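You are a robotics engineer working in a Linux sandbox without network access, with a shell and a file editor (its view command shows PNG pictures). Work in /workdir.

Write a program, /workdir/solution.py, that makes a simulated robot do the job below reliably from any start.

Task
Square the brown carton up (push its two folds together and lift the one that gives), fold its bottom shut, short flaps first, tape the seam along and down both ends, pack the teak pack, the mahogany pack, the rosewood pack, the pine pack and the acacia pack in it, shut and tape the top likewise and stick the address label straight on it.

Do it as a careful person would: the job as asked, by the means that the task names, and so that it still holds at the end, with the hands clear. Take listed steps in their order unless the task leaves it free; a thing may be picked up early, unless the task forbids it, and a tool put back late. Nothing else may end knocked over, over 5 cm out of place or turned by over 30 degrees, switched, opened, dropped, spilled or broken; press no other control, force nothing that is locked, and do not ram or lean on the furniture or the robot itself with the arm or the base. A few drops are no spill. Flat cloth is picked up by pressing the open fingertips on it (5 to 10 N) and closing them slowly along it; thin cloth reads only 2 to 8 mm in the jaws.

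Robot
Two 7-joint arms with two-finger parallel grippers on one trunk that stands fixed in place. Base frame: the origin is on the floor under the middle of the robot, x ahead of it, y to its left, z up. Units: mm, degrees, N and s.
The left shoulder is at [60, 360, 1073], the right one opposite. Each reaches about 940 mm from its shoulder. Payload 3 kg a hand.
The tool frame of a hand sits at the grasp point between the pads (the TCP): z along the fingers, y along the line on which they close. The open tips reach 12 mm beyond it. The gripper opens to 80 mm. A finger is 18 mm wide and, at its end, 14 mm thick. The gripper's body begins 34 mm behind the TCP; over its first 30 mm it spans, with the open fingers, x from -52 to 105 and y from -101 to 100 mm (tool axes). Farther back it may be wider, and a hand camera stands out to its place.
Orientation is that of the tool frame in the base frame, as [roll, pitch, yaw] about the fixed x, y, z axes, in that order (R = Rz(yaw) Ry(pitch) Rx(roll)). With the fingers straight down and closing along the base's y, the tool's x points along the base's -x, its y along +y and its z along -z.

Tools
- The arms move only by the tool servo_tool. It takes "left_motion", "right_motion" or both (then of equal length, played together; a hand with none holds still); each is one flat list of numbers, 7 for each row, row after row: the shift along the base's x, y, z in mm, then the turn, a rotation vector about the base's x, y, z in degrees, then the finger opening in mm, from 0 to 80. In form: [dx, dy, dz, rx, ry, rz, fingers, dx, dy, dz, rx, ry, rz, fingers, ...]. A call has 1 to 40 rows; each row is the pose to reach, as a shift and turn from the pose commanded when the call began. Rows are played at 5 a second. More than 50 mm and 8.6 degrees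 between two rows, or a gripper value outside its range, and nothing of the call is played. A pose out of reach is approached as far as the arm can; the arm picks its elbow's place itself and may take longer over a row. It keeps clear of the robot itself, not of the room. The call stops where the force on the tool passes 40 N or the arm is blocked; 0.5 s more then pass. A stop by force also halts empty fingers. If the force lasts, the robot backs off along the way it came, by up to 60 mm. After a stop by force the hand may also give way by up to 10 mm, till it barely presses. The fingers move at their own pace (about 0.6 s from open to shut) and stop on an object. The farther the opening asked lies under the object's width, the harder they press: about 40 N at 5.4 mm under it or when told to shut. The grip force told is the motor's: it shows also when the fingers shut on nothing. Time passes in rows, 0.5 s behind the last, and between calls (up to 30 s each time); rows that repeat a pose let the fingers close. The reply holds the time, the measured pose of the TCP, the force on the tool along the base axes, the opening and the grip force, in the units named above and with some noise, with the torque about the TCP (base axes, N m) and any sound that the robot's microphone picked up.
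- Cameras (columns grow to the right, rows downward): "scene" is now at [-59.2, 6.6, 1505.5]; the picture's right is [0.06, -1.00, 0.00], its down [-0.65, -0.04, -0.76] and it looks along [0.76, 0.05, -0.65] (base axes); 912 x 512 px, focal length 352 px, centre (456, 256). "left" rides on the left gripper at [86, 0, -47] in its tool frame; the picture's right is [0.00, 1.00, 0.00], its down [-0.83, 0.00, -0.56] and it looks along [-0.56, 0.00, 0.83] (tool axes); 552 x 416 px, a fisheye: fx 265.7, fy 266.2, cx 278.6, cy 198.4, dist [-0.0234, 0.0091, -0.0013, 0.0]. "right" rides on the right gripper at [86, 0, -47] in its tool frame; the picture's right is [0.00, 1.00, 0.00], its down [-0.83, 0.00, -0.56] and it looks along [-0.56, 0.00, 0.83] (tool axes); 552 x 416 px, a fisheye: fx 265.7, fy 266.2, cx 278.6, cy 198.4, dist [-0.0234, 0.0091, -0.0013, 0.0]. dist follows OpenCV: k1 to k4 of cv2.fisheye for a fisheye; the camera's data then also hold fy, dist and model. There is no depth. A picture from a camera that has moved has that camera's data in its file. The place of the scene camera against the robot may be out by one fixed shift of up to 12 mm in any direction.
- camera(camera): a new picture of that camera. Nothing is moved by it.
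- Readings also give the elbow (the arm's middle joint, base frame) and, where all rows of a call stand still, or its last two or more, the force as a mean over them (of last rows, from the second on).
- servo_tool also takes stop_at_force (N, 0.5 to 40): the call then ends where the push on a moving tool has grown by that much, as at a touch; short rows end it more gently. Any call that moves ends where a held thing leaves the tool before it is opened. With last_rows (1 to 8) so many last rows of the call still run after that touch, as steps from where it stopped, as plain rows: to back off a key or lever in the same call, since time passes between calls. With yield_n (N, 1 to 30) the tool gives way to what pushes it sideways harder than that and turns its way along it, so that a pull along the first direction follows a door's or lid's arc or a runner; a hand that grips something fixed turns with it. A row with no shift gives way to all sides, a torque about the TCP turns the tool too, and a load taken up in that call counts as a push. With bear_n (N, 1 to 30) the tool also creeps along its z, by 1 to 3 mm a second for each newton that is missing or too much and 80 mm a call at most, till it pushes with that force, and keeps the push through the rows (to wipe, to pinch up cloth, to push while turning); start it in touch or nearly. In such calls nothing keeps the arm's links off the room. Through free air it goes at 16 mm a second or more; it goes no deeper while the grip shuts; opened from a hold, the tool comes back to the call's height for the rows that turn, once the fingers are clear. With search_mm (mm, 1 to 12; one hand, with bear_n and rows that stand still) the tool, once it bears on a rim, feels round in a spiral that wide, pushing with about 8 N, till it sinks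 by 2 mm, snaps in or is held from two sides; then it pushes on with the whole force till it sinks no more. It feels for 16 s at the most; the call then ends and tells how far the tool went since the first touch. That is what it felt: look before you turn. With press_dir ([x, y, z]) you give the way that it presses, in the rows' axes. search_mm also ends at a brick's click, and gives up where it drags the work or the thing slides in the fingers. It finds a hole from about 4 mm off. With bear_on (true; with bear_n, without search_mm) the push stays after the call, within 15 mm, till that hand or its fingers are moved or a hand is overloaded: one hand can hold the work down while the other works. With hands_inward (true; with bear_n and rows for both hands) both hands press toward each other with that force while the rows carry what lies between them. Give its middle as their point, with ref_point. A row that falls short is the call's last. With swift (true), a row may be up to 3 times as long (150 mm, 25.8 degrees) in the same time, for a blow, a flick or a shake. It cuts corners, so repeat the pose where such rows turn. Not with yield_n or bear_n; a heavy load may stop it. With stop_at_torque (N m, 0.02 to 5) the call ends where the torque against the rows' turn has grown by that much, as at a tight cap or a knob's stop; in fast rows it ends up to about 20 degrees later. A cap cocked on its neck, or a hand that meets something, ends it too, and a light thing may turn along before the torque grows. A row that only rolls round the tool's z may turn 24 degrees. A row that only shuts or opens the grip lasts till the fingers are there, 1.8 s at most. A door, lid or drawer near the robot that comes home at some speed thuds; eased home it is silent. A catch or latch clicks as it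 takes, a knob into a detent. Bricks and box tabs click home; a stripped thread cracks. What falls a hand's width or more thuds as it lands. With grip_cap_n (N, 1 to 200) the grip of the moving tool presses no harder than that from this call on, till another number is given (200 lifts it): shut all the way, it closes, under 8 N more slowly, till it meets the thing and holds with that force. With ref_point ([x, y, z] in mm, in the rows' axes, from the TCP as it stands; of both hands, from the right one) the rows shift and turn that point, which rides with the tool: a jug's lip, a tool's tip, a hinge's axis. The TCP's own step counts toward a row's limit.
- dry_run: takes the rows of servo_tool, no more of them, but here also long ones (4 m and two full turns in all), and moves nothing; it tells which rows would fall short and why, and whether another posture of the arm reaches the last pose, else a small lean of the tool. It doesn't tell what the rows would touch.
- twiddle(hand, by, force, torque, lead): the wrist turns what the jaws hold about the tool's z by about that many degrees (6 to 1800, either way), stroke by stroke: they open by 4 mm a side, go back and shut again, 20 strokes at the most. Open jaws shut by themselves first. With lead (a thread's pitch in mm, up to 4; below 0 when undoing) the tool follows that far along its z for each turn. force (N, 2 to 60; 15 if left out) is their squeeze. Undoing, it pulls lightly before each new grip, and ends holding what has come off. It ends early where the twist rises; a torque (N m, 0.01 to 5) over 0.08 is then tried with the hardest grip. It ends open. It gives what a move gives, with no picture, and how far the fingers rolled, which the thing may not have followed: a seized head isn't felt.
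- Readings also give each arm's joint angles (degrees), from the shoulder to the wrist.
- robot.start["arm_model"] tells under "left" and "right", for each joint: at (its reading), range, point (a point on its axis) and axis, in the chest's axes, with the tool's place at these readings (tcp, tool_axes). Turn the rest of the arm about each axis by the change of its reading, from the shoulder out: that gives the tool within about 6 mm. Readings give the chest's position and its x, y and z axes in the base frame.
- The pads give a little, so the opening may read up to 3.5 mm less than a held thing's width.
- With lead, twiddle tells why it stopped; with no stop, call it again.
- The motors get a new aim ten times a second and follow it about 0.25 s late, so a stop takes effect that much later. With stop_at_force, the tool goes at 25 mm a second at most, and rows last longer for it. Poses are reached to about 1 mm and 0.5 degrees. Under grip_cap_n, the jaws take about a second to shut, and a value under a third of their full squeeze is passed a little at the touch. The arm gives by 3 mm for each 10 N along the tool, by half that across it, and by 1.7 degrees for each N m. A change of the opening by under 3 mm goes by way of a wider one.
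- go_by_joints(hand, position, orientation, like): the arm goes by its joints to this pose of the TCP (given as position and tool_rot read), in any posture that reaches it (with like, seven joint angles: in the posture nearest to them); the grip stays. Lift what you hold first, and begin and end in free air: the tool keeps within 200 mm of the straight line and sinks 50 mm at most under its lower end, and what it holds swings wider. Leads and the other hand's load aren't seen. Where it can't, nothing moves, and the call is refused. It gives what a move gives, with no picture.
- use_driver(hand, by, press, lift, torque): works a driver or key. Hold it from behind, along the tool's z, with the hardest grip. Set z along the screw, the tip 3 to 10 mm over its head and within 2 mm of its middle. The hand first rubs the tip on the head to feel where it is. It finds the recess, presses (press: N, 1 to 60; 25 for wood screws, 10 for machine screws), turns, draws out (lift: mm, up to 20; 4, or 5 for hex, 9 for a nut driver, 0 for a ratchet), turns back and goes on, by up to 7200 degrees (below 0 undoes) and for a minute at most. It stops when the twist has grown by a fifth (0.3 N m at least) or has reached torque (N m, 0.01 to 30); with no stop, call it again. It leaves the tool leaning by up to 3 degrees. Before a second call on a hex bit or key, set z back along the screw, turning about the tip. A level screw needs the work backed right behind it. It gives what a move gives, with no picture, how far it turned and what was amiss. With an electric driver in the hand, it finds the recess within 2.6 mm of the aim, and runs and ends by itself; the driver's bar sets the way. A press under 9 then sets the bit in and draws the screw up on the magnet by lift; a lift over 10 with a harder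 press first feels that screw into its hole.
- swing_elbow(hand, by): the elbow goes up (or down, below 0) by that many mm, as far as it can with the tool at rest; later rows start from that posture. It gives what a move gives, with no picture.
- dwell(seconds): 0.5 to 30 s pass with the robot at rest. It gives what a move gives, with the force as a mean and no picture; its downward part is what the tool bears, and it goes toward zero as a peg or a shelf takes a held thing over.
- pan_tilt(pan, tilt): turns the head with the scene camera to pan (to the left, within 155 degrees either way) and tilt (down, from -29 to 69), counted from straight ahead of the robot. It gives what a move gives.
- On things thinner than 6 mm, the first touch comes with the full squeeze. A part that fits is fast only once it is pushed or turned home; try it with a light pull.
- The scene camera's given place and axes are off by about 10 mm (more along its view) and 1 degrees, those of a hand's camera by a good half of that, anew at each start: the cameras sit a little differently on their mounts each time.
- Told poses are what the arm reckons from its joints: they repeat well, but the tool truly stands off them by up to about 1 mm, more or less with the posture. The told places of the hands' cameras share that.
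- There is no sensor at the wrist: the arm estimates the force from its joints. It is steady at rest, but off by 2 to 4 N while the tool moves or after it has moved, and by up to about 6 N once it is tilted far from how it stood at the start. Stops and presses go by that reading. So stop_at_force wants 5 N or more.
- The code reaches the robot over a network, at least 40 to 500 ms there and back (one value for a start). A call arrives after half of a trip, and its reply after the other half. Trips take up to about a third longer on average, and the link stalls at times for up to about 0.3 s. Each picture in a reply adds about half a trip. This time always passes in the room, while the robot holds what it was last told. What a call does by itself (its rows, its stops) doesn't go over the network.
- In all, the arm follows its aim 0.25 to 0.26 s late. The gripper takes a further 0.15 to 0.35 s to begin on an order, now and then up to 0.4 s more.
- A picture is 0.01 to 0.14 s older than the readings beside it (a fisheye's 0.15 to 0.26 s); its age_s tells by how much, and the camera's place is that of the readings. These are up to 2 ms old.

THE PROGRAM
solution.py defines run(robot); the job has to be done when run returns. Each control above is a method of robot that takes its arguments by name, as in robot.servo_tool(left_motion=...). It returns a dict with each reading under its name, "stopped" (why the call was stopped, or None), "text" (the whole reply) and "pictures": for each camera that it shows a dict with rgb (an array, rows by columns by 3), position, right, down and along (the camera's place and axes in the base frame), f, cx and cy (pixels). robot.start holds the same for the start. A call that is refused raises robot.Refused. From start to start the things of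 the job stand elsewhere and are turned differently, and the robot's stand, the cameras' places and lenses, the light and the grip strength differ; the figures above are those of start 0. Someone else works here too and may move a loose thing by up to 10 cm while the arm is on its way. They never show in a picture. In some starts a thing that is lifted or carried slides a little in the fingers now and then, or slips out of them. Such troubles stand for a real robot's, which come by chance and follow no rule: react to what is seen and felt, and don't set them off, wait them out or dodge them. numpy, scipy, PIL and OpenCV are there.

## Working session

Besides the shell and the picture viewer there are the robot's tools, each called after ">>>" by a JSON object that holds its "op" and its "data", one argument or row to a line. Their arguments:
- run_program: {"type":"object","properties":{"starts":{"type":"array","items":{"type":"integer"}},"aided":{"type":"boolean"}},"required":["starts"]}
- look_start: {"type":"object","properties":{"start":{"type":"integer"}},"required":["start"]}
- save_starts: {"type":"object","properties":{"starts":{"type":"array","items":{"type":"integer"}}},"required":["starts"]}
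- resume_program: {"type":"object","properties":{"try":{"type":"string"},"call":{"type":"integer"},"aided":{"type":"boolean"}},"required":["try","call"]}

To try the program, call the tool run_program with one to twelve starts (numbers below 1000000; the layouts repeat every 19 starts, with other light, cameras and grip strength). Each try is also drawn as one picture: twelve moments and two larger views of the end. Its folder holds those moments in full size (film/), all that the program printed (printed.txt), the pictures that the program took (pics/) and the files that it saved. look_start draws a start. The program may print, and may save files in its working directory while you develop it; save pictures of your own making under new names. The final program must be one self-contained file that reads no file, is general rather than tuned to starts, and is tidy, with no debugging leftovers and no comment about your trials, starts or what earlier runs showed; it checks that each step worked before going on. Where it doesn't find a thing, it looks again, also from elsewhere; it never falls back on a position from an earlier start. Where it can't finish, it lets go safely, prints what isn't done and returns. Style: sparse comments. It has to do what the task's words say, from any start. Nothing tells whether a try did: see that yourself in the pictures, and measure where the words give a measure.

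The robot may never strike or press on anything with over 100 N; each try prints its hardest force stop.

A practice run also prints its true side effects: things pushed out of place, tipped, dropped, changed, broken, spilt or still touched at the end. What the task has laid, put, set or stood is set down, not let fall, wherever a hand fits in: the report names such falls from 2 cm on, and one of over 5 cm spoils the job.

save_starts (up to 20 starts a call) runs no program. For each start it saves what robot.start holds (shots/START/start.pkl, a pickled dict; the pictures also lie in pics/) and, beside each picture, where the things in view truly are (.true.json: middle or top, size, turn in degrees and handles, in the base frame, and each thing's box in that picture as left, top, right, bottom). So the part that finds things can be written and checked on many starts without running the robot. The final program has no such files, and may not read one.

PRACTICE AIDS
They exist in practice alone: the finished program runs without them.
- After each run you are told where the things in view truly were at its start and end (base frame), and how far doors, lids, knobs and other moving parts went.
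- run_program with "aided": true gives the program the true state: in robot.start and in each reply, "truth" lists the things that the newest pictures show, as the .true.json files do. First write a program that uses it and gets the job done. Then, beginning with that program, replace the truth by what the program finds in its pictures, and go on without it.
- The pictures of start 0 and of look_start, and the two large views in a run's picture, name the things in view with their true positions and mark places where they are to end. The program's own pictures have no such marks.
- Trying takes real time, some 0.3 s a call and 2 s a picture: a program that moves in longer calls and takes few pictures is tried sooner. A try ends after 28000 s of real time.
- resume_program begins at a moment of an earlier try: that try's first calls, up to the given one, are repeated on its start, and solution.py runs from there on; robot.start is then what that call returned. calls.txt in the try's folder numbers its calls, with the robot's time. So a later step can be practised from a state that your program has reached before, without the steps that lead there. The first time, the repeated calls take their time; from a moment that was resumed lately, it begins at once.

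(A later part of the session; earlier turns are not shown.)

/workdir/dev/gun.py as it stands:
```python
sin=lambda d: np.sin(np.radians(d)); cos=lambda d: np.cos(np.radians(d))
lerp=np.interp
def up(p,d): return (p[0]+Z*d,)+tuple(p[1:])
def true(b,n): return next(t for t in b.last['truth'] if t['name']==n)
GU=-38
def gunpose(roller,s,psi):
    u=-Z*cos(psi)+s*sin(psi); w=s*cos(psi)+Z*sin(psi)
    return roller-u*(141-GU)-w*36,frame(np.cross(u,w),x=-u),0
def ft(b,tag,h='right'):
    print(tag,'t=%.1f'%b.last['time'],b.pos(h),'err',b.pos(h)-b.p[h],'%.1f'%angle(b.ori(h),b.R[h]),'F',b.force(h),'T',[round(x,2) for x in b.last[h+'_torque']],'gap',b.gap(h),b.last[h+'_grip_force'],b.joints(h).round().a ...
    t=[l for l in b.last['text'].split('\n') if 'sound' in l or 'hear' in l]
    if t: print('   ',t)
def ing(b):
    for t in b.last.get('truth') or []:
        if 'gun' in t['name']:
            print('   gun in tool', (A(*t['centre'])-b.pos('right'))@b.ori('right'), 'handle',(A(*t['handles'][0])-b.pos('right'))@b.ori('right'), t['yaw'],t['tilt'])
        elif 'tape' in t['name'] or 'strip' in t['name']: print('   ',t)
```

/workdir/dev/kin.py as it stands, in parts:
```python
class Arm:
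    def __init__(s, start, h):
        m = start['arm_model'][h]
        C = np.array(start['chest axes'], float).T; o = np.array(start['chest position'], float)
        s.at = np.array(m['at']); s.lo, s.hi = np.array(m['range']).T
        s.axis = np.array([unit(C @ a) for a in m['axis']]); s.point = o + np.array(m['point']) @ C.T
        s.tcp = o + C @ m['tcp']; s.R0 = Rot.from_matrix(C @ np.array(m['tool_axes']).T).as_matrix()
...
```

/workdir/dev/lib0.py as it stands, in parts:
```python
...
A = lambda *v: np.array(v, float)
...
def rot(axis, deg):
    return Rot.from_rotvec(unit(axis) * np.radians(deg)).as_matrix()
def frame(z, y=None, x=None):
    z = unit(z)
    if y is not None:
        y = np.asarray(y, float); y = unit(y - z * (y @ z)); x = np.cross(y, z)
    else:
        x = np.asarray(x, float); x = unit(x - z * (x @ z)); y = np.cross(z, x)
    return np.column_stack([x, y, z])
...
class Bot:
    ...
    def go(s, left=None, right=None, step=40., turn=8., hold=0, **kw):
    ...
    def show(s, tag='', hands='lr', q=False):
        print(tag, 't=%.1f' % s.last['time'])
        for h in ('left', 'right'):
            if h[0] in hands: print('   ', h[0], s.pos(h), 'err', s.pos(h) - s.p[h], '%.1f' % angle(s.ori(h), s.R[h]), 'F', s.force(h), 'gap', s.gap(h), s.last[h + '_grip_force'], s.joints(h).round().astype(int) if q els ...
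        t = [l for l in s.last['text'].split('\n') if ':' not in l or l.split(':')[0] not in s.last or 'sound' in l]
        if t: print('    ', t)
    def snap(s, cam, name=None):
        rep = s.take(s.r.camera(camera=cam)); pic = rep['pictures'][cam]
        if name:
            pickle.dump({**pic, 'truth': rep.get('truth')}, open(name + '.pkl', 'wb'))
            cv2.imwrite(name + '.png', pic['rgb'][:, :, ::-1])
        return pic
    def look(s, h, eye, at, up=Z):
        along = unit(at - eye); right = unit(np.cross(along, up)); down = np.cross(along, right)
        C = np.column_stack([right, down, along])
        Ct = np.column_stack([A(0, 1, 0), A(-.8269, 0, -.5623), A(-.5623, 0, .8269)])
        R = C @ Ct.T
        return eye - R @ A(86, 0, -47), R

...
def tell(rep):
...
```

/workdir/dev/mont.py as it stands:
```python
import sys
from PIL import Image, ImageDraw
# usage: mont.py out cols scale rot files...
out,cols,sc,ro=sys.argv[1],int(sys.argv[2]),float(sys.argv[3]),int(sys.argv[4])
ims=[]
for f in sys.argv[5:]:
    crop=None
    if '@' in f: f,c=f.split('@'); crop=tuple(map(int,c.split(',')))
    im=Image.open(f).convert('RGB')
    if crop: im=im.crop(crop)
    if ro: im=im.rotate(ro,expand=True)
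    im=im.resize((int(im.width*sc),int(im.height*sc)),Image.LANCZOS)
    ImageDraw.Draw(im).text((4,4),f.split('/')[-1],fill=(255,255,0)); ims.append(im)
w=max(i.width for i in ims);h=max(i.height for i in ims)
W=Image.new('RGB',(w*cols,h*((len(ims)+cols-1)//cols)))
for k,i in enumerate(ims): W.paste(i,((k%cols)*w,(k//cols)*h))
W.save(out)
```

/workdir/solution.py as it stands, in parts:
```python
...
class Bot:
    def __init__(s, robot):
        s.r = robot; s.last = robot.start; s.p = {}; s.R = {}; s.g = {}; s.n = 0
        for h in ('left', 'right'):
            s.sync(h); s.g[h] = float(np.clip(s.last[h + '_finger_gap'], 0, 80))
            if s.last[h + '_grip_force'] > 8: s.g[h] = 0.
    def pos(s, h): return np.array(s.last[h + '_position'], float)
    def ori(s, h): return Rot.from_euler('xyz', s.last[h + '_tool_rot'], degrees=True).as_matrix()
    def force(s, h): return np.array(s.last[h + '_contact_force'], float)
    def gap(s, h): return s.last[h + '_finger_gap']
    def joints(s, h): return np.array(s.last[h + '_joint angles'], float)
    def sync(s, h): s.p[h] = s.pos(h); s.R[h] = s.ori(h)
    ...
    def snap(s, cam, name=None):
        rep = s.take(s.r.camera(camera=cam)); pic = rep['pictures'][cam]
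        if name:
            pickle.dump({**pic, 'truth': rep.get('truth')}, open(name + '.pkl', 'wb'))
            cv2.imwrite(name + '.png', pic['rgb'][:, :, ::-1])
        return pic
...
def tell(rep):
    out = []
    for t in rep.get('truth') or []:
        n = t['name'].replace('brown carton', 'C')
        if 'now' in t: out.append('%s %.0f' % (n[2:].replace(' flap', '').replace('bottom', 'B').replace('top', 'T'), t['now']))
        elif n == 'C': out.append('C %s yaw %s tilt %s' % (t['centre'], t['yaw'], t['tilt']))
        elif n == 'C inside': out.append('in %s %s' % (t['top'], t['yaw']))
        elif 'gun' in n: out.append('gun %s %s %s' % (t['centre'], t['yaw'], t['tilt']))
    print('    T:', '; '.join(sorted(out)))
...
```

View /workdir/pics/m.png

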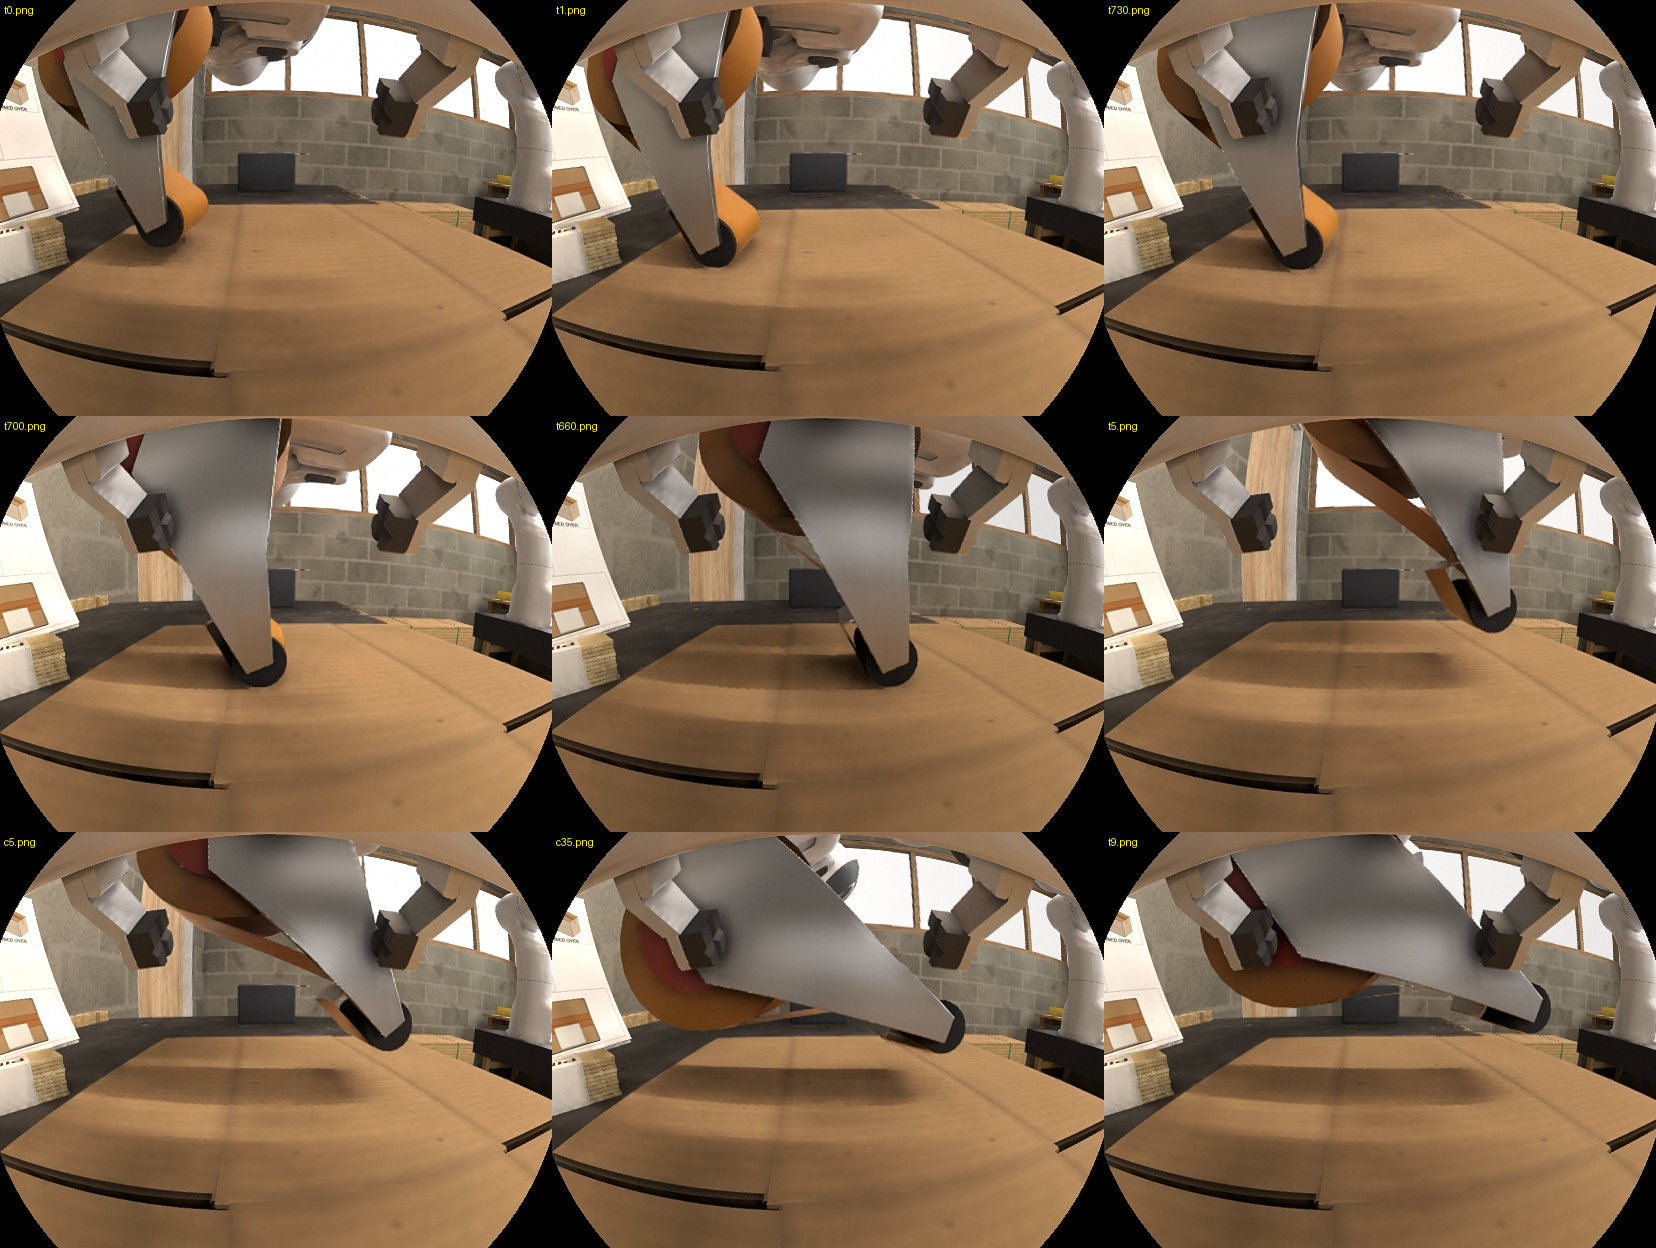

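```bash
cd /workdir/dev; cat > e9.py <<'EOF'
def run(robot):
    b=Bot(robot); s=rot(Z,185)@X; b.g['left']=80
    c=A(656,89,0)
    lp,lR=b.look('left',A(640,260,850),A(640,89,760),up=-Z)
    b.go(left=(lp,lR,80))
    b.go(right=gunpose(c-s*10+Z*790,s,-10),hold=1)
    for z in (764,756):
        b.go(right=gunpose(c-s*10+Z*z,s,-10),step=8,hold=3); ft(b,z)
    b.go(right=gunpose(c+s*60+Z*756,s,-10),step=8,hold=3); ft(b,'roll'); b.snap('left','t1')
    b.go(right=gunpose(c+s*70+Z*790,s,-10),step=8,hold=3); ft(b,'lift'); b.snap('left','t2')
    b.go(right=gunpose(c-s*10+Z*790,s,20),hold=1)
    b.go(right=gunpose(c-s*10+Z*750,s,20),step=8,hold=8); ft(b,'hard'); b.snap('left','t3')
    b.go(right=gunpose(c+s*60+Z*750,s,20),step=8,hold=3); ft(b,'roll'); b.snap('left','t4')
    b.go(right=gunpose(c+s*70+Z*790,s,20),step=8,hold=3); ft(b,'lift'); b.snap('left','t5'); b.snap('scene','t6')
EOF
cat lib0.py gun.py e9.py > ../solution.py
```

```text
(no output)
```

>>> {"op": "resume_program", "data": {
  "try": "014_start10",
  "call": 13
}}

```text
start 10: the program ran to its end; ended at 44 s after 16 calls; force stops 0; side effects: sample gun is still touched; picture: runs/016_start10/film.png
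truly, at the start (base frame, mm): brown carton middle [659.0, 54.0, 742.0], turned -85.0 degrees; teak pack middle [621.0, 258.0, 754.0], turned 57.0 degrees; brown carton inside top [615.0, 50.0, 828.0], turned -85.0 degrees; mahogany pack middle [859.0, 233.0, 754.0], turned 117.0 degrees; rosewood pack middle [889.0, 369.0, 754.0], turned 131.0 degrees; pine pack middle [882.0, -46.0, 754.0], turned 58.0 degrees; acacia pack middle [605.0, 427.0, 754.0], turned 75.0 degrees; address label middle [688.0, -508.0, 815.0], turned -82.0 degrees; brown carton back bottom flap middle [580.0, -123.0, 752.0], turned to 0.0 degrees (shut 90.0, open 0.0); brown carton right bottom flap middle [587.0, -158.0, 745.0], turned to -0.0 degrees (shut 90.0, open 0.0); brown carton back wall middle [673.0, -115.0, 752.0], turned to 178.0 degrees (shut 90.0, open 0.0); brown carton back top flap middle [767.0, -108.0, 752.0], turned to 0.0 degrees (shut 90.0, open 0.0); brown carton front bottom flap middle [566.0, 46.0, 742.0], turned to 0.0 degrees (shut 90.0, open 0.0); brown carton left bottom flap middle [567.0, 82.0, 749.0], turned to 0.0 degrees (shut 90.0, open 0.0); brown carton left wall middle [656.0, 89.0, 749.0], turned to 2.0 degrees (shut 90.0, open 0.0); red tape gun middle [807.0, -302.0, 769.0], turned 20.0 degrees
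truly, at the end (base frame, mm): brown carton middle [659.0, 54.0, 742.0], turned -85.0 degrees; teak pack middle [621.0, 258.0, 754.0], turned 57.0 degrees; brown carton inside top [615.0, 50.0, 828.0], turned -85.0 degrees; mahogany pack middle [859.0, 233.0, 754.0], turned 117.0 degrees; rosewood pack middle [889.0, 369.0, 754.0], turned 131.0 degrees; pine pack middle [882.0, -46.0, 754.0], turned 58.0 degrees; acacia pack middle [605.0, 427.0, 754.0], turned 75.0 degrees; address label middle [688.0, -508.0, 815.0], turned -82.0 degrees; red tape gun middle [684.0, 91.0, 904.0], turned -177.0 degrees; brown carton left wall middle [656.0, 89.0, 749.0], turned to 2.0 degrees (shut 90.0, open 0.0); brown carton left bottom flap middle [567.0, 81.0, 748.0], turned to 0.3 degrees (shut 90.0, open 0.0); brown carton left top flap middle [746.0, 96.0, 749.0], turned to 0.0 degrees (shut 90.0, open 0.0); brown carton front bottom flap middle [566.0, 46.0, 742.0], turned to 0.0 degrees (shut 90.0, open 0.0); brown carton front top flap middle [753.0, 62.0, 742.0], turned to 0.0 degrees (shut 90.0, open 0.0); brown carton back wall middle [673.0, -115.0, 752.0], turned to 178.0 degrees (shut 90.0, open 0.0); brown carton back top flap middle [767.0, -108.0, 752.0], turned to 0.0 degrees (shut 90.0, open 0.0)
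truly, parts that move: brown carton back bottom flap turns from 90 (shut) to 0 (open) degrees: 0 at the start, 0 to 0 on the way, 0 at the end; brown carton right bottom flap turns from 90 (shut) to 0 (open) degrees: -0 at the start, -0 to -0 on the way, -0 at the end; brown carton back wall turns from 90 (shut) to 0 (open) degrees: 178 at the start, 178 to 178 on the way, 178 at the end; brown carton back top flap turns from 90 (shut) to 0 (open) degrees: 0 at the start, 0 to 0 on the way, 0 at the end; brown carton front bottom flap turns from 90 (shut) to 0 (open) degrees: 0 at the start, 0 to 0.1 on the way, 0 at the end; brown carton left bottom flap turns from 90 (shut) to 0 (open) degrees: 0 at the start, 0 to 0.3 on the way, 0.3 at the end; brown carton left wall turns from 90 (shut) to 0 (open) degrees: 2 at the start, 2 to 2 on the way, 2 at the end; brown carton front top flap turns from 90 (shut) to 0 (open) degrees: 0 at the start, 0 to 0 on the way, 0 at the end
764 t=23.9 [670.2  90.1 946.9] err [-0.1 -0.2  0.4] 0.5 F [-2.1 -1.8 -0.1] T [-0.71, 0.23, -0.04] gap 22.1 22.6 [ 7 50 21 88 91 68 32]
756 t=25.4 [670.8  91.1 945.3] err [0.5 0.8 6.8] 0.4 F [-2.8 -1.7 13.3] T [-0.83, 0.3, -0.19] gap 22.1 22.1 [ 7 50 21 87 91 68 32]
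roll t=28.5 [601.6  85.2 945.3] err [1.  1.  6.8] 0.6 F [-2.7 -1.1 13.6] T [-0.63, -0.02, -0.35] gap 22.1 22.0 [  4  41  24 104  96  68  24]
lift t=31.1 [590.4  83.  972.5] err [-0.2 -0.3 -0. ] 0.5 F [-4.  -0.9 -1.3] T [-0.67, 0.14, -0.46] gap 22.1 22.1 [  4  36  25 107  97  67  25]
hard t=36.7 [760.6  98.4 910.1] err [-0.1  0.2  4.2] 1.5 F [-2.8 -1.8  7.6] T [-0.72, 0.66, -0.2] gap 23.1 21.7 [12 72 19 54 83 69 76]
roll t=40.1 [690.9  91.8 908.4] err [-0.  -0.3  2.5] 1.4 F [-1.2 -1.1  7. ] T [-0.69, 0.65, -0.05] gap 23.4 22.2 [ 8 57 20 80 89 68 64]
lift t=42.9 [681.4  90.4 946.4] err [ 0.4 -0.8  0.5] 0.5 F [-3.5 -1.1 -1.6] T [-0.48, -0.05, -0.46] gap 22.1 22.2 [ 7 51 22 85 90 67 63]
```

```bash
cd /workdir; d=$(ls -d runs/*|tail -1); python3 dev/mont.py pics/m.png 3 1.0 180 $d/t{1,2,3,4,5}.png
```

```text
(no output)
```

View /workdir/pics/m.png

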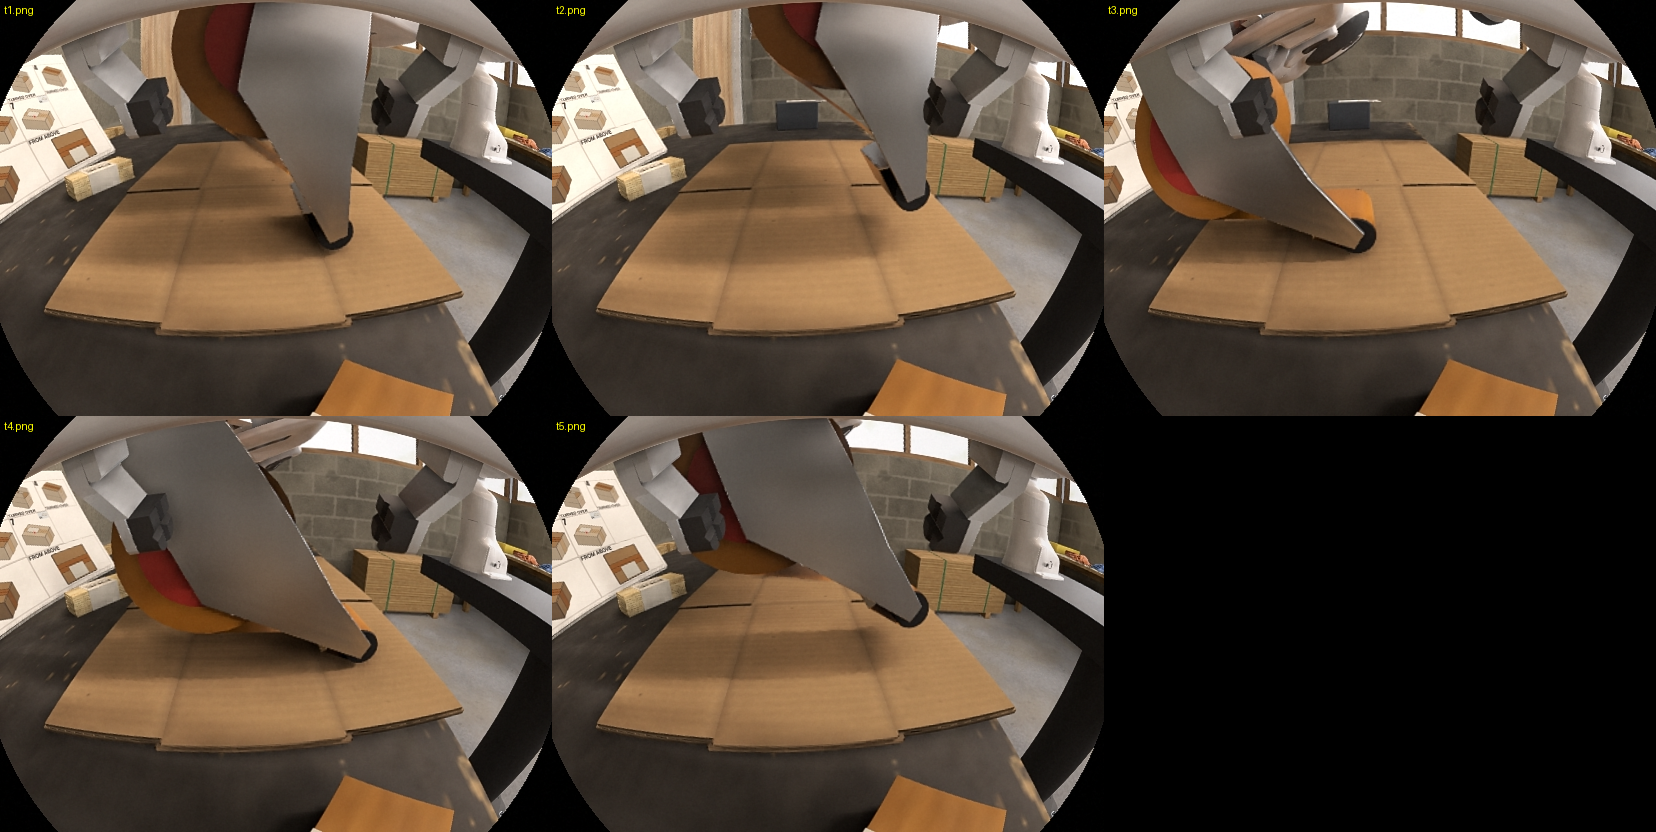

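```bash
cd /workdir/dev
cat > box.py <<'EOF'
def side(c,n,tilt,g,upv=Z):
    R=frame(-n*cos(tilt)-upv*sin(tilt),x=upv)
    return (c-R@A(9,0,12),R,g)
def turned(pose,c,Q,d):
    return (c+d+Q@(pose[0]-c),Q@pose[1],pose[2])
def full(b):
    for t in b.last['truth']:
        if 'carton' in t['name']: print('     ',t['name'][13:],{k:v for k,v in t.items() if k in('centre','pivot','axis','now','yaw','tilt','top')})
EOF
cat > e10.py <<'EOF'
def run(robot):
    b=Bot(robot)
    o=A(671,-74,740); f=rot(Z,5)@X; e=rot(Z,5)@Y
    c=o+Z*88.5-e*15
    G=lambda sg,pre: side(c-f*10+e*sg*(123.5-pre),e*sg,25,45)
    b.go(right=[up((b.p['right'],),60)])
    b.go(left=[up(G(1,-25),60),G(1,-15)],right=[up(G(-1,-25),120),G(-1,-15)]); b.show('near',q=True)
    l,r=G(1,5),G(-1,5)
    b.go(left=l,right=r,step=6,hold=2); b.show('squeeze'); b.snap('scene','a'); tell(b.last)
    tgt=A(680,-90,740+137)
    W=[(rot(e,a),(tgt-c)*A(1,1,0)*a/90+Z*z) for a,z in ((0,30),(15,75),(30,100),(60,100),(75,90),(90,65))]
    b.go(left=[turned(l,c,*w) for w in W],right=[turned(r,c,*w) for w in W],hold=1); b.show('rolled',q=True); b.snap('scene','b'); tell(b.last)
    w=(rot(e,90),tgt-c)
    b.go(left=turned(l,c,*w),right=turned(r,c,*w),step=5,hold=1); b.show('down')
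    b.go(left=turned(G(1,-25),c,*w),right=turned(G(-1,-25),c,*w),step=8); b.snap('scene','c'); full(b)
EOF
cat lib0.py gun.py box.py e10.py > ../solution.py
```

```text
(no output)
```

>>> {"op": "resume_program", "data": {
  "try": "013_start10",
  "call": 25,
  "aided": true
}}

```text
start 10: the program ran to its end; ended at 63 s after 9 calls; force stops 1, the hardest at 45 N; side effects: sample carton right is still touched; sample carton left is still touched; picture: runs/017_start10/film.png
truly, at the start (base frame, mm): brown carton middle [659.0, 54.0, 742.0], turned -85.0 degrees; teak pack middle [621.0, 258.0, 754.0], turned 57.0 degrees; brown carton inside top [615.0, 50.0, 828.0], turned -85.0 degrees; mahogany pack middle [859.0, 233.0, 754.0], turned 117.0 degrees; rosewood pack middle [889.0, 369.0, 754.0], turned 131.0 degrees; pine pack middle [882.0, -46.0, 754.0], turned 58.0 degrees; acacia pack middle [605.0, 427.0, 754.0], turned 75.0 degrees; address label middle [688.0, -508.0, 815.0], turned -82.0 degrees; brown carton back bottom flap middle [580.0, -123.0, 752.0], turned to 0.0 degrees (shut 90.0, open 0.0); brown carton right bottom flap middle [587.0, -158.0, 745.0], turned to -0.0 degrees (shut 90.0, open 0.0); brown carton back wall middle [673.0, -115.0, 752.0], turned to 178.0 degrees (shut 90.0, open 0.0); brown carton back top flap middle [767.0, -108.0, 752.0], turned to 0.0 degrees (shut 90.0, open 0.0); brown carton front bottom flap middle [566.0, 46.0, 742.0], turned to 0.0 degrees (shut 90.0, open 0.0); brown carton left bottom flap middle [567.0, 82.0, 749.0], turned to 0.0 degrees (shut 90.0, open 0.0); brown carton left wall middle [656.0, 89.0, 749.0], turned to 2.0 degrees (shut 90.0, open 0.0); red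 tape gun middle [807.0, -302.0, 769.0], turned 20.0 degrees
truly, at the end (base frame, mm): brown carton middle [670.0, -80.0, 742.0], turned -84.0 degrees; teak pack middle [621.0, 258.0, 754.0], turned 57.0 degrees; mahogany pack middle [859.0, 233.0, 754.0], turned 117.0 degrees; pine pack middle [882.0, -46.0, 754.0], turned 58.0 degrees; acacia pack middle [605.0, 427.0, 754.0], turned 75.0 degrees; brown carton left wall middle [658.0, 36.0, 829.0], turned to 86.5 degrees (shut 90.0, open 0.0); brown carton right wall middle [683.0, -206.0, 828.0], turned to 86.5 degrees (shut 90.0, open 0.0); brown carton left top flap middle [748.0, 45.0, 829.0], turned to 0.0 degrees (shut 90.0, open 0.0); brown carton right top flap middle [773.0, -197.0, 828.0], turned to -0.0 degrees (shut 90.0, open 0.0); brown carton right bottom flap middle [594.0, -215.0, 828.0], turned to -0.0 degrees (shut 90.0, open 0.0); brown carton left bottom flap middle [569.0, 27.0, 829.0], turned to 0.0 degrees (shut 90.0, open 0.0); brown carton back wall middle [671.0, -90.0, 915.0], turned to 93.5 degrees (shut 90.0, open 0.0); brown carton back top flap middle [764.0, -80.0, 915.0], turned to 0.0 degrees (shut 90.0, open 0.0); brown carton back bottom flap middle [578.0, -100.0, 915.0], turned to 0.0 degrees (shut 90.0, open 0.0); red tape gun middle [807.0, -302.0, 769.0], turned 20.0 degrees; brown carton front top flap middle [763.0, -70.0, 742.0], turned to 0.1 degrees (shut 90.0, open 0.0)
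truly, parts that move: brown carton back bottom flap turns from 90 (shut) to 0 (open) degrees: 0 at the start, 0 to 0 on the way, 0 at the end; brown carton right bottom flap turns from 90 (shut) to 0 (open) degrees: -0 at the start, -0 to -0 on the way, -0 at the end; brown carton back wall turns from 90 (shut) to 0 (open) degrees: 178 at the start, 45 to 178 on the way, 93.5 at the end; brown carton back top flap turns from 90 (shut) to 0 (open) degrees: 0 at the start, 0 to 0 on the way, 0 at the end; brown carton front bottom flap turns from 90 (shut) to 0 (open) degrees: 0 at the start, 0 to 0.1 on the way, 0.1 at the end; brown carton left bottom flap turns from 90 (shut) to 0 (open) degrees: 0 at the start, 0 to 0 on the way, 0 at the end; brown carton left wall turns from 90 (shut) to 0 (open) degrees: 2 at the start, 2 to 135 on the way, 86.5 at the end; brown carton right wall turns from 90 (shut) to 0 (open) degrees: 121 at the start, 79.8 to 135 on the way, 86.5 at the end
 gap 45.0 0.0 [ -56   98   75  116  -61   24 -209]
    r [ 676.4 -239.   908.2] err [0. 0. 0.] 0.0 F [-2.7  0.3  2.4] gap 45.0 0.0 [ -9  36   6 100  60  76  41]
    T: C [671.0, -74.0, 742.0] yaw -85.0 tilt 0; back B 0; back T 0; back wall 98; gun [807.0, -302.0, 769.0] 20.0 0; left B 0; left T 0; left wall 82; right B -0; right T -0; right wall 82
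  fell short ['right'] allow a turn about the tool's z of: [10.0, -350.0]
right joints allow a turn about the tool's z of: [0.0, -330.0]
chest position: [-0.1, 0.1, 1072.8]
chest axes: [[1.0, 0.0002, 0.0001], [-0.0002, 1.0, -0.0001], [-0.0001, 0.0001, 1.0]]
head pan, tilt: [-0.3, 43.2]
stops so far: 1, the hardest at 45 N
down t=62.1
    l [664.   48.8 887.9] err [0. 0. 0.] 0.0 F [0.9 2.7 3.7] gap 44.7 0.1 
    r [ 686.2 -226.9  892. ] err [0. 0. 0.] 0.0 F [-1.3 -6.4  3.4] gap 45.5 1.6 
  fell short ['right'] degrees)
left joints allow a turn about the tool's z of: [10.0, -350.0]
right joints allow a turn about the tool's z of: [0.0, -330.0]
chest position: [-0.0, 0.0, 1072.8]
chest axes: [[1.0, 0.0, 0.0], [0.0, 1.0, 0.0], [0.0, 0.0, 1.0]]
head pan, tilt: [-0.3, 43.2]
stops so far: 1, the hardest at 45 N
       {'centre': [670.0, -80.0, 742.0], 'yaw': -84.0, 'tilt': 0}
      left wall {'centre': [658.0, 36.0, 829.0], 'axis': [-0.99, -0.1, 0.0], 'pivot': [659.0, 29.0, 913.0], 'now': 86.5}
      right wall {'centre': [683.0, -206.0, 828.0], 'axis': [-0.99, -0.1, 0.0], 'pivot': [682.0, -199.0, 743.0], 'now': 86.5}
      left top flap {'centre': [748.0, 45.0, 829.0], 'axis': [-0.01, 0.06, -1.0], 'pivot': [705.0, 41.0, 829.0], 'now': 0.0}
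      right top flap {'centre': [773.0, -197.0, 828.0], 'axis': [0.01, -0.06, 1.0], 'pivot': [730.0, -201.0, 828.0], 'now': -0.0}
      right bottom flap {'centre': [594.0, -215.0, 828.0], 'axis': [-0.01, 0.06, -1.0], 'pivot': [637.0, -211.0, 828.0], 'now': -0.0}
      left bottom flap {'centre': [569.0, 27.0, 829.0], 'axis': [0.01, -0.06, 1.0], 'pivot': [612.0, 31.0, 829.0], 'now': 0.0}
      back wall {'centre': [671.0, -90.0, 915.0], 'axis': [-0.99, -0.1, 0.0], 'pivot': [683.0, -209.0, 913.0], 'now': 93.5}
      back top flap {'centre': [764.0, -80.0, 915.0], 'axis': [-0.1, 0.99, 0.0], 'pivot': [721.0, -85.0, 915.0], 'now': 0.0}
      back bottom flap {'centre': [578.0, -100.0, 915.0], 'axis': [0.1, -0.99, 0.0], 'pivot': [621.0, -95.0, 915.0], 'now': 0.0}
      front top flap {'centre': [763.0, -70.0, 742.0], 'axis': [0.1, -0.99, 0.0], 'pivot': [720.0, -75.0, 742.0], 'now': 0.1}
```

```bash
cd /workdir; d=$(ls -d runs/*|tail -1); head -12 $d/printed.txt; python3 dev/mont.py pics/m.png 3 1.0 0 $d/{a,b,c}.png@200,50,750,420
```

```text
  fell short ['left', 'right'] ]
left joints allow a turn about the tool's z of: [0.0, -360.0]
right joints allow a turn about the tool's z of: [80.0, -300.0]
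chest position: [-0.1, 0.0, 1072.8]
chest axes: [[1.0, 0.0, 0.0001], [0.0, 1.0, 0.0], [-0.0001, 0.0, 1.0]]
head pan, tilt: [-0.3, 43.2]
stops so far: 1, the hardest at 45 N
near t=56.3
    l [646.8  89.1 887. ] err [0. 0. 0.] 0.0 F [ 0.6 -1.   3.2] gap 45.0 0.0 [ -57   98   76  116  -60   25 -208]
    r [ 676.4 -249.8  946.7] err [0. 0. 0.] 0.0 F [-2.7  0.5  3.8] gap 45.0 0.0 [ -9  32   5 100  58  79  42]
  fell short ['left', 'right'] joints allow a turn about the tool's z of: [0.0, -360.0]
right joints allow a turn about the tool's z of: [80.0, -300.0]
```

View /workdir/pics/m.png

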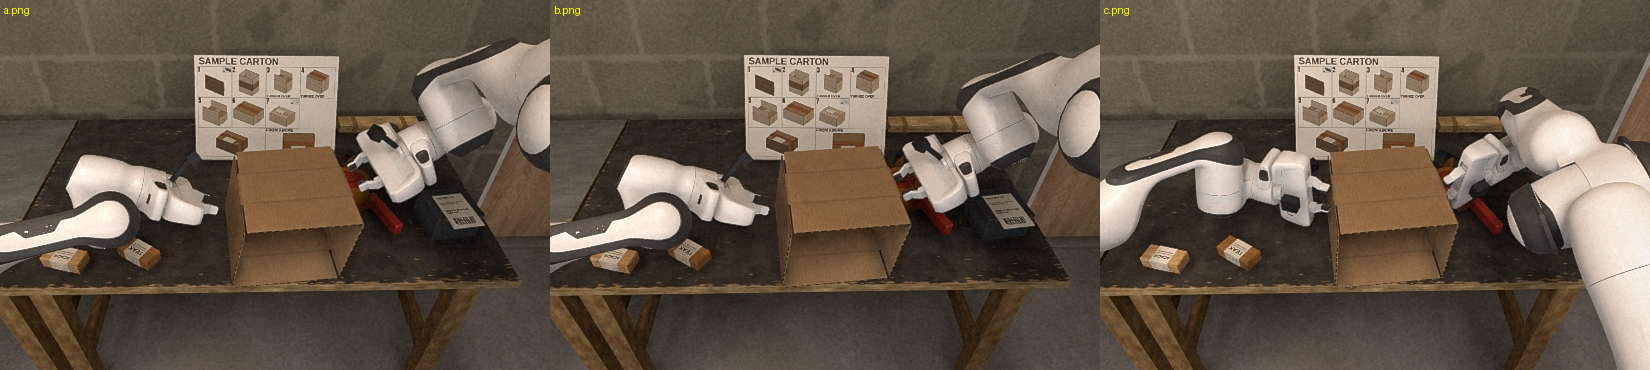

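```bash
cd /workdir/dev; cat > lib1.py <<'EOF'
import pickle
import cv2
import numpy as np
from scipy.spatial.transform import Rotation as Rot
np.set_printoptions(precision=1, suppress=True, linewidth=200)
X, Y, Z = np.eye(3)
FLAT = X + Y
HANDS = ('left', 'right')
lerp = np.interp
norm = np.linalg.norm


def A(*v): return np.array(v, float)
def sin(d): return np.sin(np.radians(d))
def cos(d): return np.cos(np.radians(d))
def unit(v): return np.asarray(v, float) / norm(v)
def rot(axis, deg): return Rot.from_rotvec(unit(axis) * np.radians(deg)).as_matrix()
def angle(Ra, Rb): return np.degrees(Rot.from_matrix(Rb @ Ra.T).magnitude())
def heading(yaw): return A(cos(yaw), sin(yaw), 0)
def bearing(v): return np.degrees(np.arctan2(v[1], v[0]))
def wrap(a, period=360): return (a + period / 2) % period - period / 2


def frame(z, x=None, y=None):
    z = unit(z)
    x = np.cross(y, z) if x is None else x - z * (x @ z)
    x = unit(x)
    return np.column_stack([x, np.cross(z, x), z])


DOWN = frame(-Z, x=-X)


def shifted(pose, d): return (pose[0] + d,) + tuple(pose[1:])
def up(pose, h): return shifted(pose, Z * h)
def turned(pose, c, Q, d=0): return (c + d + Q @ (pose[0] - c), Q @ pose[1], pose[2])


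def swing_twist(R):
    k = np.cross(-Z, R[:, 2])
    swing = k / (norm(k) + 1e-12) * np.arccos(np.clip(-R[2, 2], -1, 1))
    T = DOWN.T @ Rot.from_rotvec(-swing).as_matrix() @ R
    return swing, np.degrees(np.arctan2(T[1, 0], T[0, 0]))


class Bot:
    def __init__(self, robot):
        self.robot = robot
        self.last = dict(robot.start)
        self.aim, self.shoulder = {}, {}
        axes = np.array(self.last['chest axes'], float)
        for h in HANDS:
            self.shoulder[h] = self.last['chest position'] + A(*self.last['arm_model'][h]['point'][0]) @ axes
            self.aim[h] = (self.pos(h), self.ori(h), 0. if self.last[h + '_grip_force'] > 8 else min(80., max(0., self.gap(h))))

    def pos(self, h): return A(*self.last[h + '_position'])
    def ori(self, h): return Rot.from_euler('xyz', self.last[h + '_tool_rot'], degrees=True).as_matrix()
    def force(self, h): return A(*self.last[h + '_contact_force'])
    def gap(self, h): return self.last[h + '_finger_gap']
    def joints(self, h): return A(*self.last[h + '_joint angles'])
    def sync(self, h): self.aim[h] = (self.pos(h), self.ori(h), self.aim[h][2])

    def take(self, reply):
        self.last.update(reply)
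        return reply

    def posture(self, h, p, R):
        """With the elbow up: shoulder-to-wrist distance, wrist bend, last joint's angle."""
        z, S = R[:, 2], self.shoulder[h]
        fore = unit(p - S - 100 * Z)
        for _ in range(3):
            side = unit(fore - z * (fore @ z))
            to = p - 207 * z - 88 * side - S
            d = unit(to)
            a = np.degrees(np.arccos(np.clip((norm(to) ** 2 + 393 ** 2 - 327 ** 2) / (786 * norm(to)), -1, 1))) - 12
            fore = d * cos(a) - unit(Z - d * d[2]) * sin(a)
        roll = np.degrees(np.arctan2(side @ R[:, 1], -side @ R[:, 0])) * (1 if h == 'right' else -1)
        return norm(to), np.degrees(np.arccos(fore @ z)), wrap(roll + 45) - 45

    def between(self, h, a, b):
        """Poses from a to b as a function of 0..1, the wrist rolling the way its range allows; and the turn's size."""
        size = angle(a[1], b[1])
        if size < 40:
            v = Rot.from_matrix(b[1] @ a[1].T).as_rotvec()
            return lambda t: (a[0] + (b[0] - a[0]) * t, Rot.from_rotvec(v * t).as_matrix() @ a[1], b[2]), size
        (sa, ta), (sb, tb) = swing_twist(a[1]), swing_twist(b[1])
        roll = (self.posture(h, *b[:2])[2] - self.posture(h, *a[:2])[2]) * (1 if h == 'right' else -1)
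        dt = roll + wrap(tb - ta - roll)

        def at(t):
            R = Rot.from_rotvec(sa + (sb - sa) * t).as_matrix() @ DOWN @ rot(Z, ta + dt * t)
            return a[0] + (b[0] - a[0]) * t, R, b[2]
        return at, 12 * max(angle(at(i / 12)[1], at((i + 1) / 12)[1]) for i in range(12))

    def go(self, left=None, right=None, step=45., turn=8.2, hold=0, **options):
        ways = {h: w if isinstance(w, list) else [w] for h, w in zip(HANDS, (left, right)) if w is not None}
        now = {h: self.aim[h] for h in ways}
        rows = {h: [] for h in ways}
        for k in range(max(map(len, ways.values()))):
            legs, n = {}, 1
            for h, w in ways.items():
                to = tuple(c if v is None else v for v, c in zip(tuple(w[min(k, len(w) - 1)]) + (None, None), now[h]))
                legs[h], size = self.between(h, now[h], to)
                n = max(n, int(np.ceil(max(norm(to[0] - now[h][0]) / step, size / turn) - 1e-6)))
                now[h] = to
            for h in ways:
                rows[h] += [legs[h]((i + 1) / n) for i in range(n)]
        return self.play({h: r + r[-1:] * hold for h, r in rows.items()}, **options)

    def play(self, rows, **options):
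        for i in range(0, len(next(iter(rows.values()))), 40):
            motion = {}
            for h, r in rows.items():
                p0, R0, _ = self.aim[h]
                motion[h + '_motion'] = [float(v) for p, R, g in r[i:i + 40] for v in
                                         (*(p - p0), *Rot.from_matrix(R @ R0.T).as_rotvec(degrees=True), g)]
            reply = self.take(self.robot.servo_tool(**motion, **options))
            self.aim.update({h: r[i:i + 40][-1] for h, r in rows.items()})
            why = reply['stopped'] or ('short' if 'out of reach' in reply['text'] else None)
            if why:
                print('  STOP', why, [l[:260] for l in reply['text'].split('\n') if 'out of reach' in l])
                for h in rows:
                    self.sync(h)
                return why

    def mv(self, h, *way, **options):
        return self.go(**{h: list(way)}, **options)

    def grip(self, h, g, hold=1, **options):
        return self.mv(h, (None, None, g), hold=hold, **options)

    def show(s, tag='', hands='lr'):
        print(tag, 't=%.1f' % s.last['time'])
        for h in HANDS:
            if h[0] in hands: print('   ', h[0], s.pos(h), 'err', s.pos(h) - s.aim[h][0], '%.1f' % angle(s.ori(h), s.aim[h][1]), 'F', s.force(h), 'gap', s.gap(h), s.last[h + '_grip_force'], s.joints(h).round().astype(int), A(*s.posture(h, s.pos(h), s.ori(h))).round())
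        t = [l for l in s.last['text'].split('\n') if 'sound' in l or 'hear' in l]
        if t: print('    ', t)

    def snap(s, cam, name=None):
        rep = s.take(s.robot.camera(camera=cam)); pic = rep['pictures'][cam]
        if name:
            pickle.dump({**pic, 'truth': rep.get('truth')}, open(name + '.pkl', 'wb'))
            cv2.imwrite(name + '.png', pic['rgb'][:, :, ::-1])
        return pic


def view(eye, at, below=Z, g=80):
    along = unit(at - eye); right = unit(np.cross(below, along)); down = np.cross(along, right)
    R = np.column_stack([right, down, along]) @ np.array([[0, 1, 0], [-.8269, 0, -.5623], [-.5623, 0, .8269]])
    return eye - R @ A(86, 0, -47), R, g


def tell(b):
    out = []
    for t in b.last.get('truth') or []:
        n = t['name'].replace('brown carton', 'C')
        if 'now' in t:
            if 'flap' in n and abs(t['now']) < .5 or n in ('C back wall', 'C right wall'): continue
            out.append('%s %.0f' % (n[2:].replace(' flap', '').replace('bottom', 'B').replace('top', 'T'), t['now']))
        elif n == 'C': out.append('C %s yaw %s tilt %s' % (t['centre'], t['yaw'], t['tilt']))
        elif n == 'C inside': out.append('in %s %s' % (t['top'], t['yaw']))
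    print('    T:', '; '.join(sorted(out)))
def true(b, n): return next((t for t in b.last['truth'] if t['name'] == n), None)
def full(b):
    for t in b.last['truth']:
        if 'carton' in t['name']: print('     ',t['name'][13:],*[v for k,v in t.items() if k in('centre','pivot','axis','now','yaw','tilt','top')])
EOF
grep -h -o "out of reach[^\\]*" ../runs/004_start6/printed.txt | head -2; head -c 700 ../runs/004_start6/printed.txt
cat > box.py <<'EOF'
def wall_grip(c,n,tilt,g,upv=Z):
    R=frame(-n*cos(tilt)-upv*sin(tilt),x=upv)
    return (c-R@A(9,0,12),R,g)
EOF
cat > e10.py <<'EOF'
def run(robot):
    b=Bot(robot)
    o=A(671,-74,740); f=rot(Z,5)@X; e=rot(Z,5)@Y
    c=o+Z*88.5-e*15
    G=lambda sg,pre: wall_grip(c+Z*52-e*9+e*sg*(123.5-pre),e*sg,25,20,-f)
    b.go(right=[up(b.aim['right'],60)],left=up(b.aim['left'],60))
    b.go(left=[up(G(1,-45),60),G(1,-15)],right=[up(G(-1,-45),120),G(-1,-15)]); b.show('near')
    l,r=G(1,7),G(-1,7)
    b.go(left=l,right=r,step=6,hold=2); b.show('squeeze'); b.snap('scene','a'); tell(b)
    tgt=A(680,-90,740+137)
    W=[(rot(e,a),(tgt-c)*A(1,1,0)*a/90+Z*z) for a,z in ((0,30),(15,75),(30,100),(60,100),(75,90),(90,65))]
    b.go(left=[turned(l,c,*w) for w in W],right=[turned(r,c,*w) for w in W],hold=1); b.show('rolled'); b.snap('scene','b'); tell(b)
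    w=(rot(e,90),tgt-c)
    b.go(left=turned(l,c,*w),right=turned(r,c,*w),step=5,hold=1); b.show('down')
    b.go(left=turned(G(1,-25),c,*w),right=turned(G(-1,-25),c,*w),step=8); b.snap('scene','c'); full(b)
EOF
cat lib1.py box.py e10.py > ../solution.py
cat > /workdir/dev/pp.sh <<'EOF'
#!/bin/bash
# usage: pp.sh cols scale rot names...   (names may carry @crop)
cd /workdir; d=$(ls -d runs/*|tail -1); c=$1; s=$2; r=$3; shift 3; f=""
for n in "$@"; do if [[ $n == *@* ]]; then f="$f $d/${n%@*}.png@${n#*@}"; else f="$f $d/$n.png"; fi; done
python3 dev/mont.py pics/m.png $c $s $r $f
EOF
chmod +x pp.sh
```

```text
  fell short ['right'] as far as the arm can: row 8 (row 8: the arm is stretched; short by 15.0 mm and 2.0 degrees)
right joints allow a turn about the tool's z of: [120.0, -210.0]
chest position: [0.2, -0.1, 1073.1]
chest axes: [[1.0, 0.0, -0.0001], [0.0, 1.0, 0.0001], [0.0001, -0.0001, 1.0]]
head pan, tilt: [-1.4, 44.6]
0 t=4.7
    l [ 450.2  500.  1100. ] err [0.2 0.  0. ] 0.1 F [0.3 0.3 0.3] gap 80.0 0.1 q [ -6. -25. -12. 140.  -6.  65. -15.]
    r [ 763.2 -364.8  999.8] err [0. 0. 0.] 0.0 F [ 2.4 -0.5 -0.3] gap 80.0 0.0 q [  0.  63.  -3.  26.   2. 113.  -1.]
  fell short ['right'] ch, approached as far as the arm can: row 2 (row 2: the arm is stretched; short by 35.0 mm and 4.0 degrees)
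```

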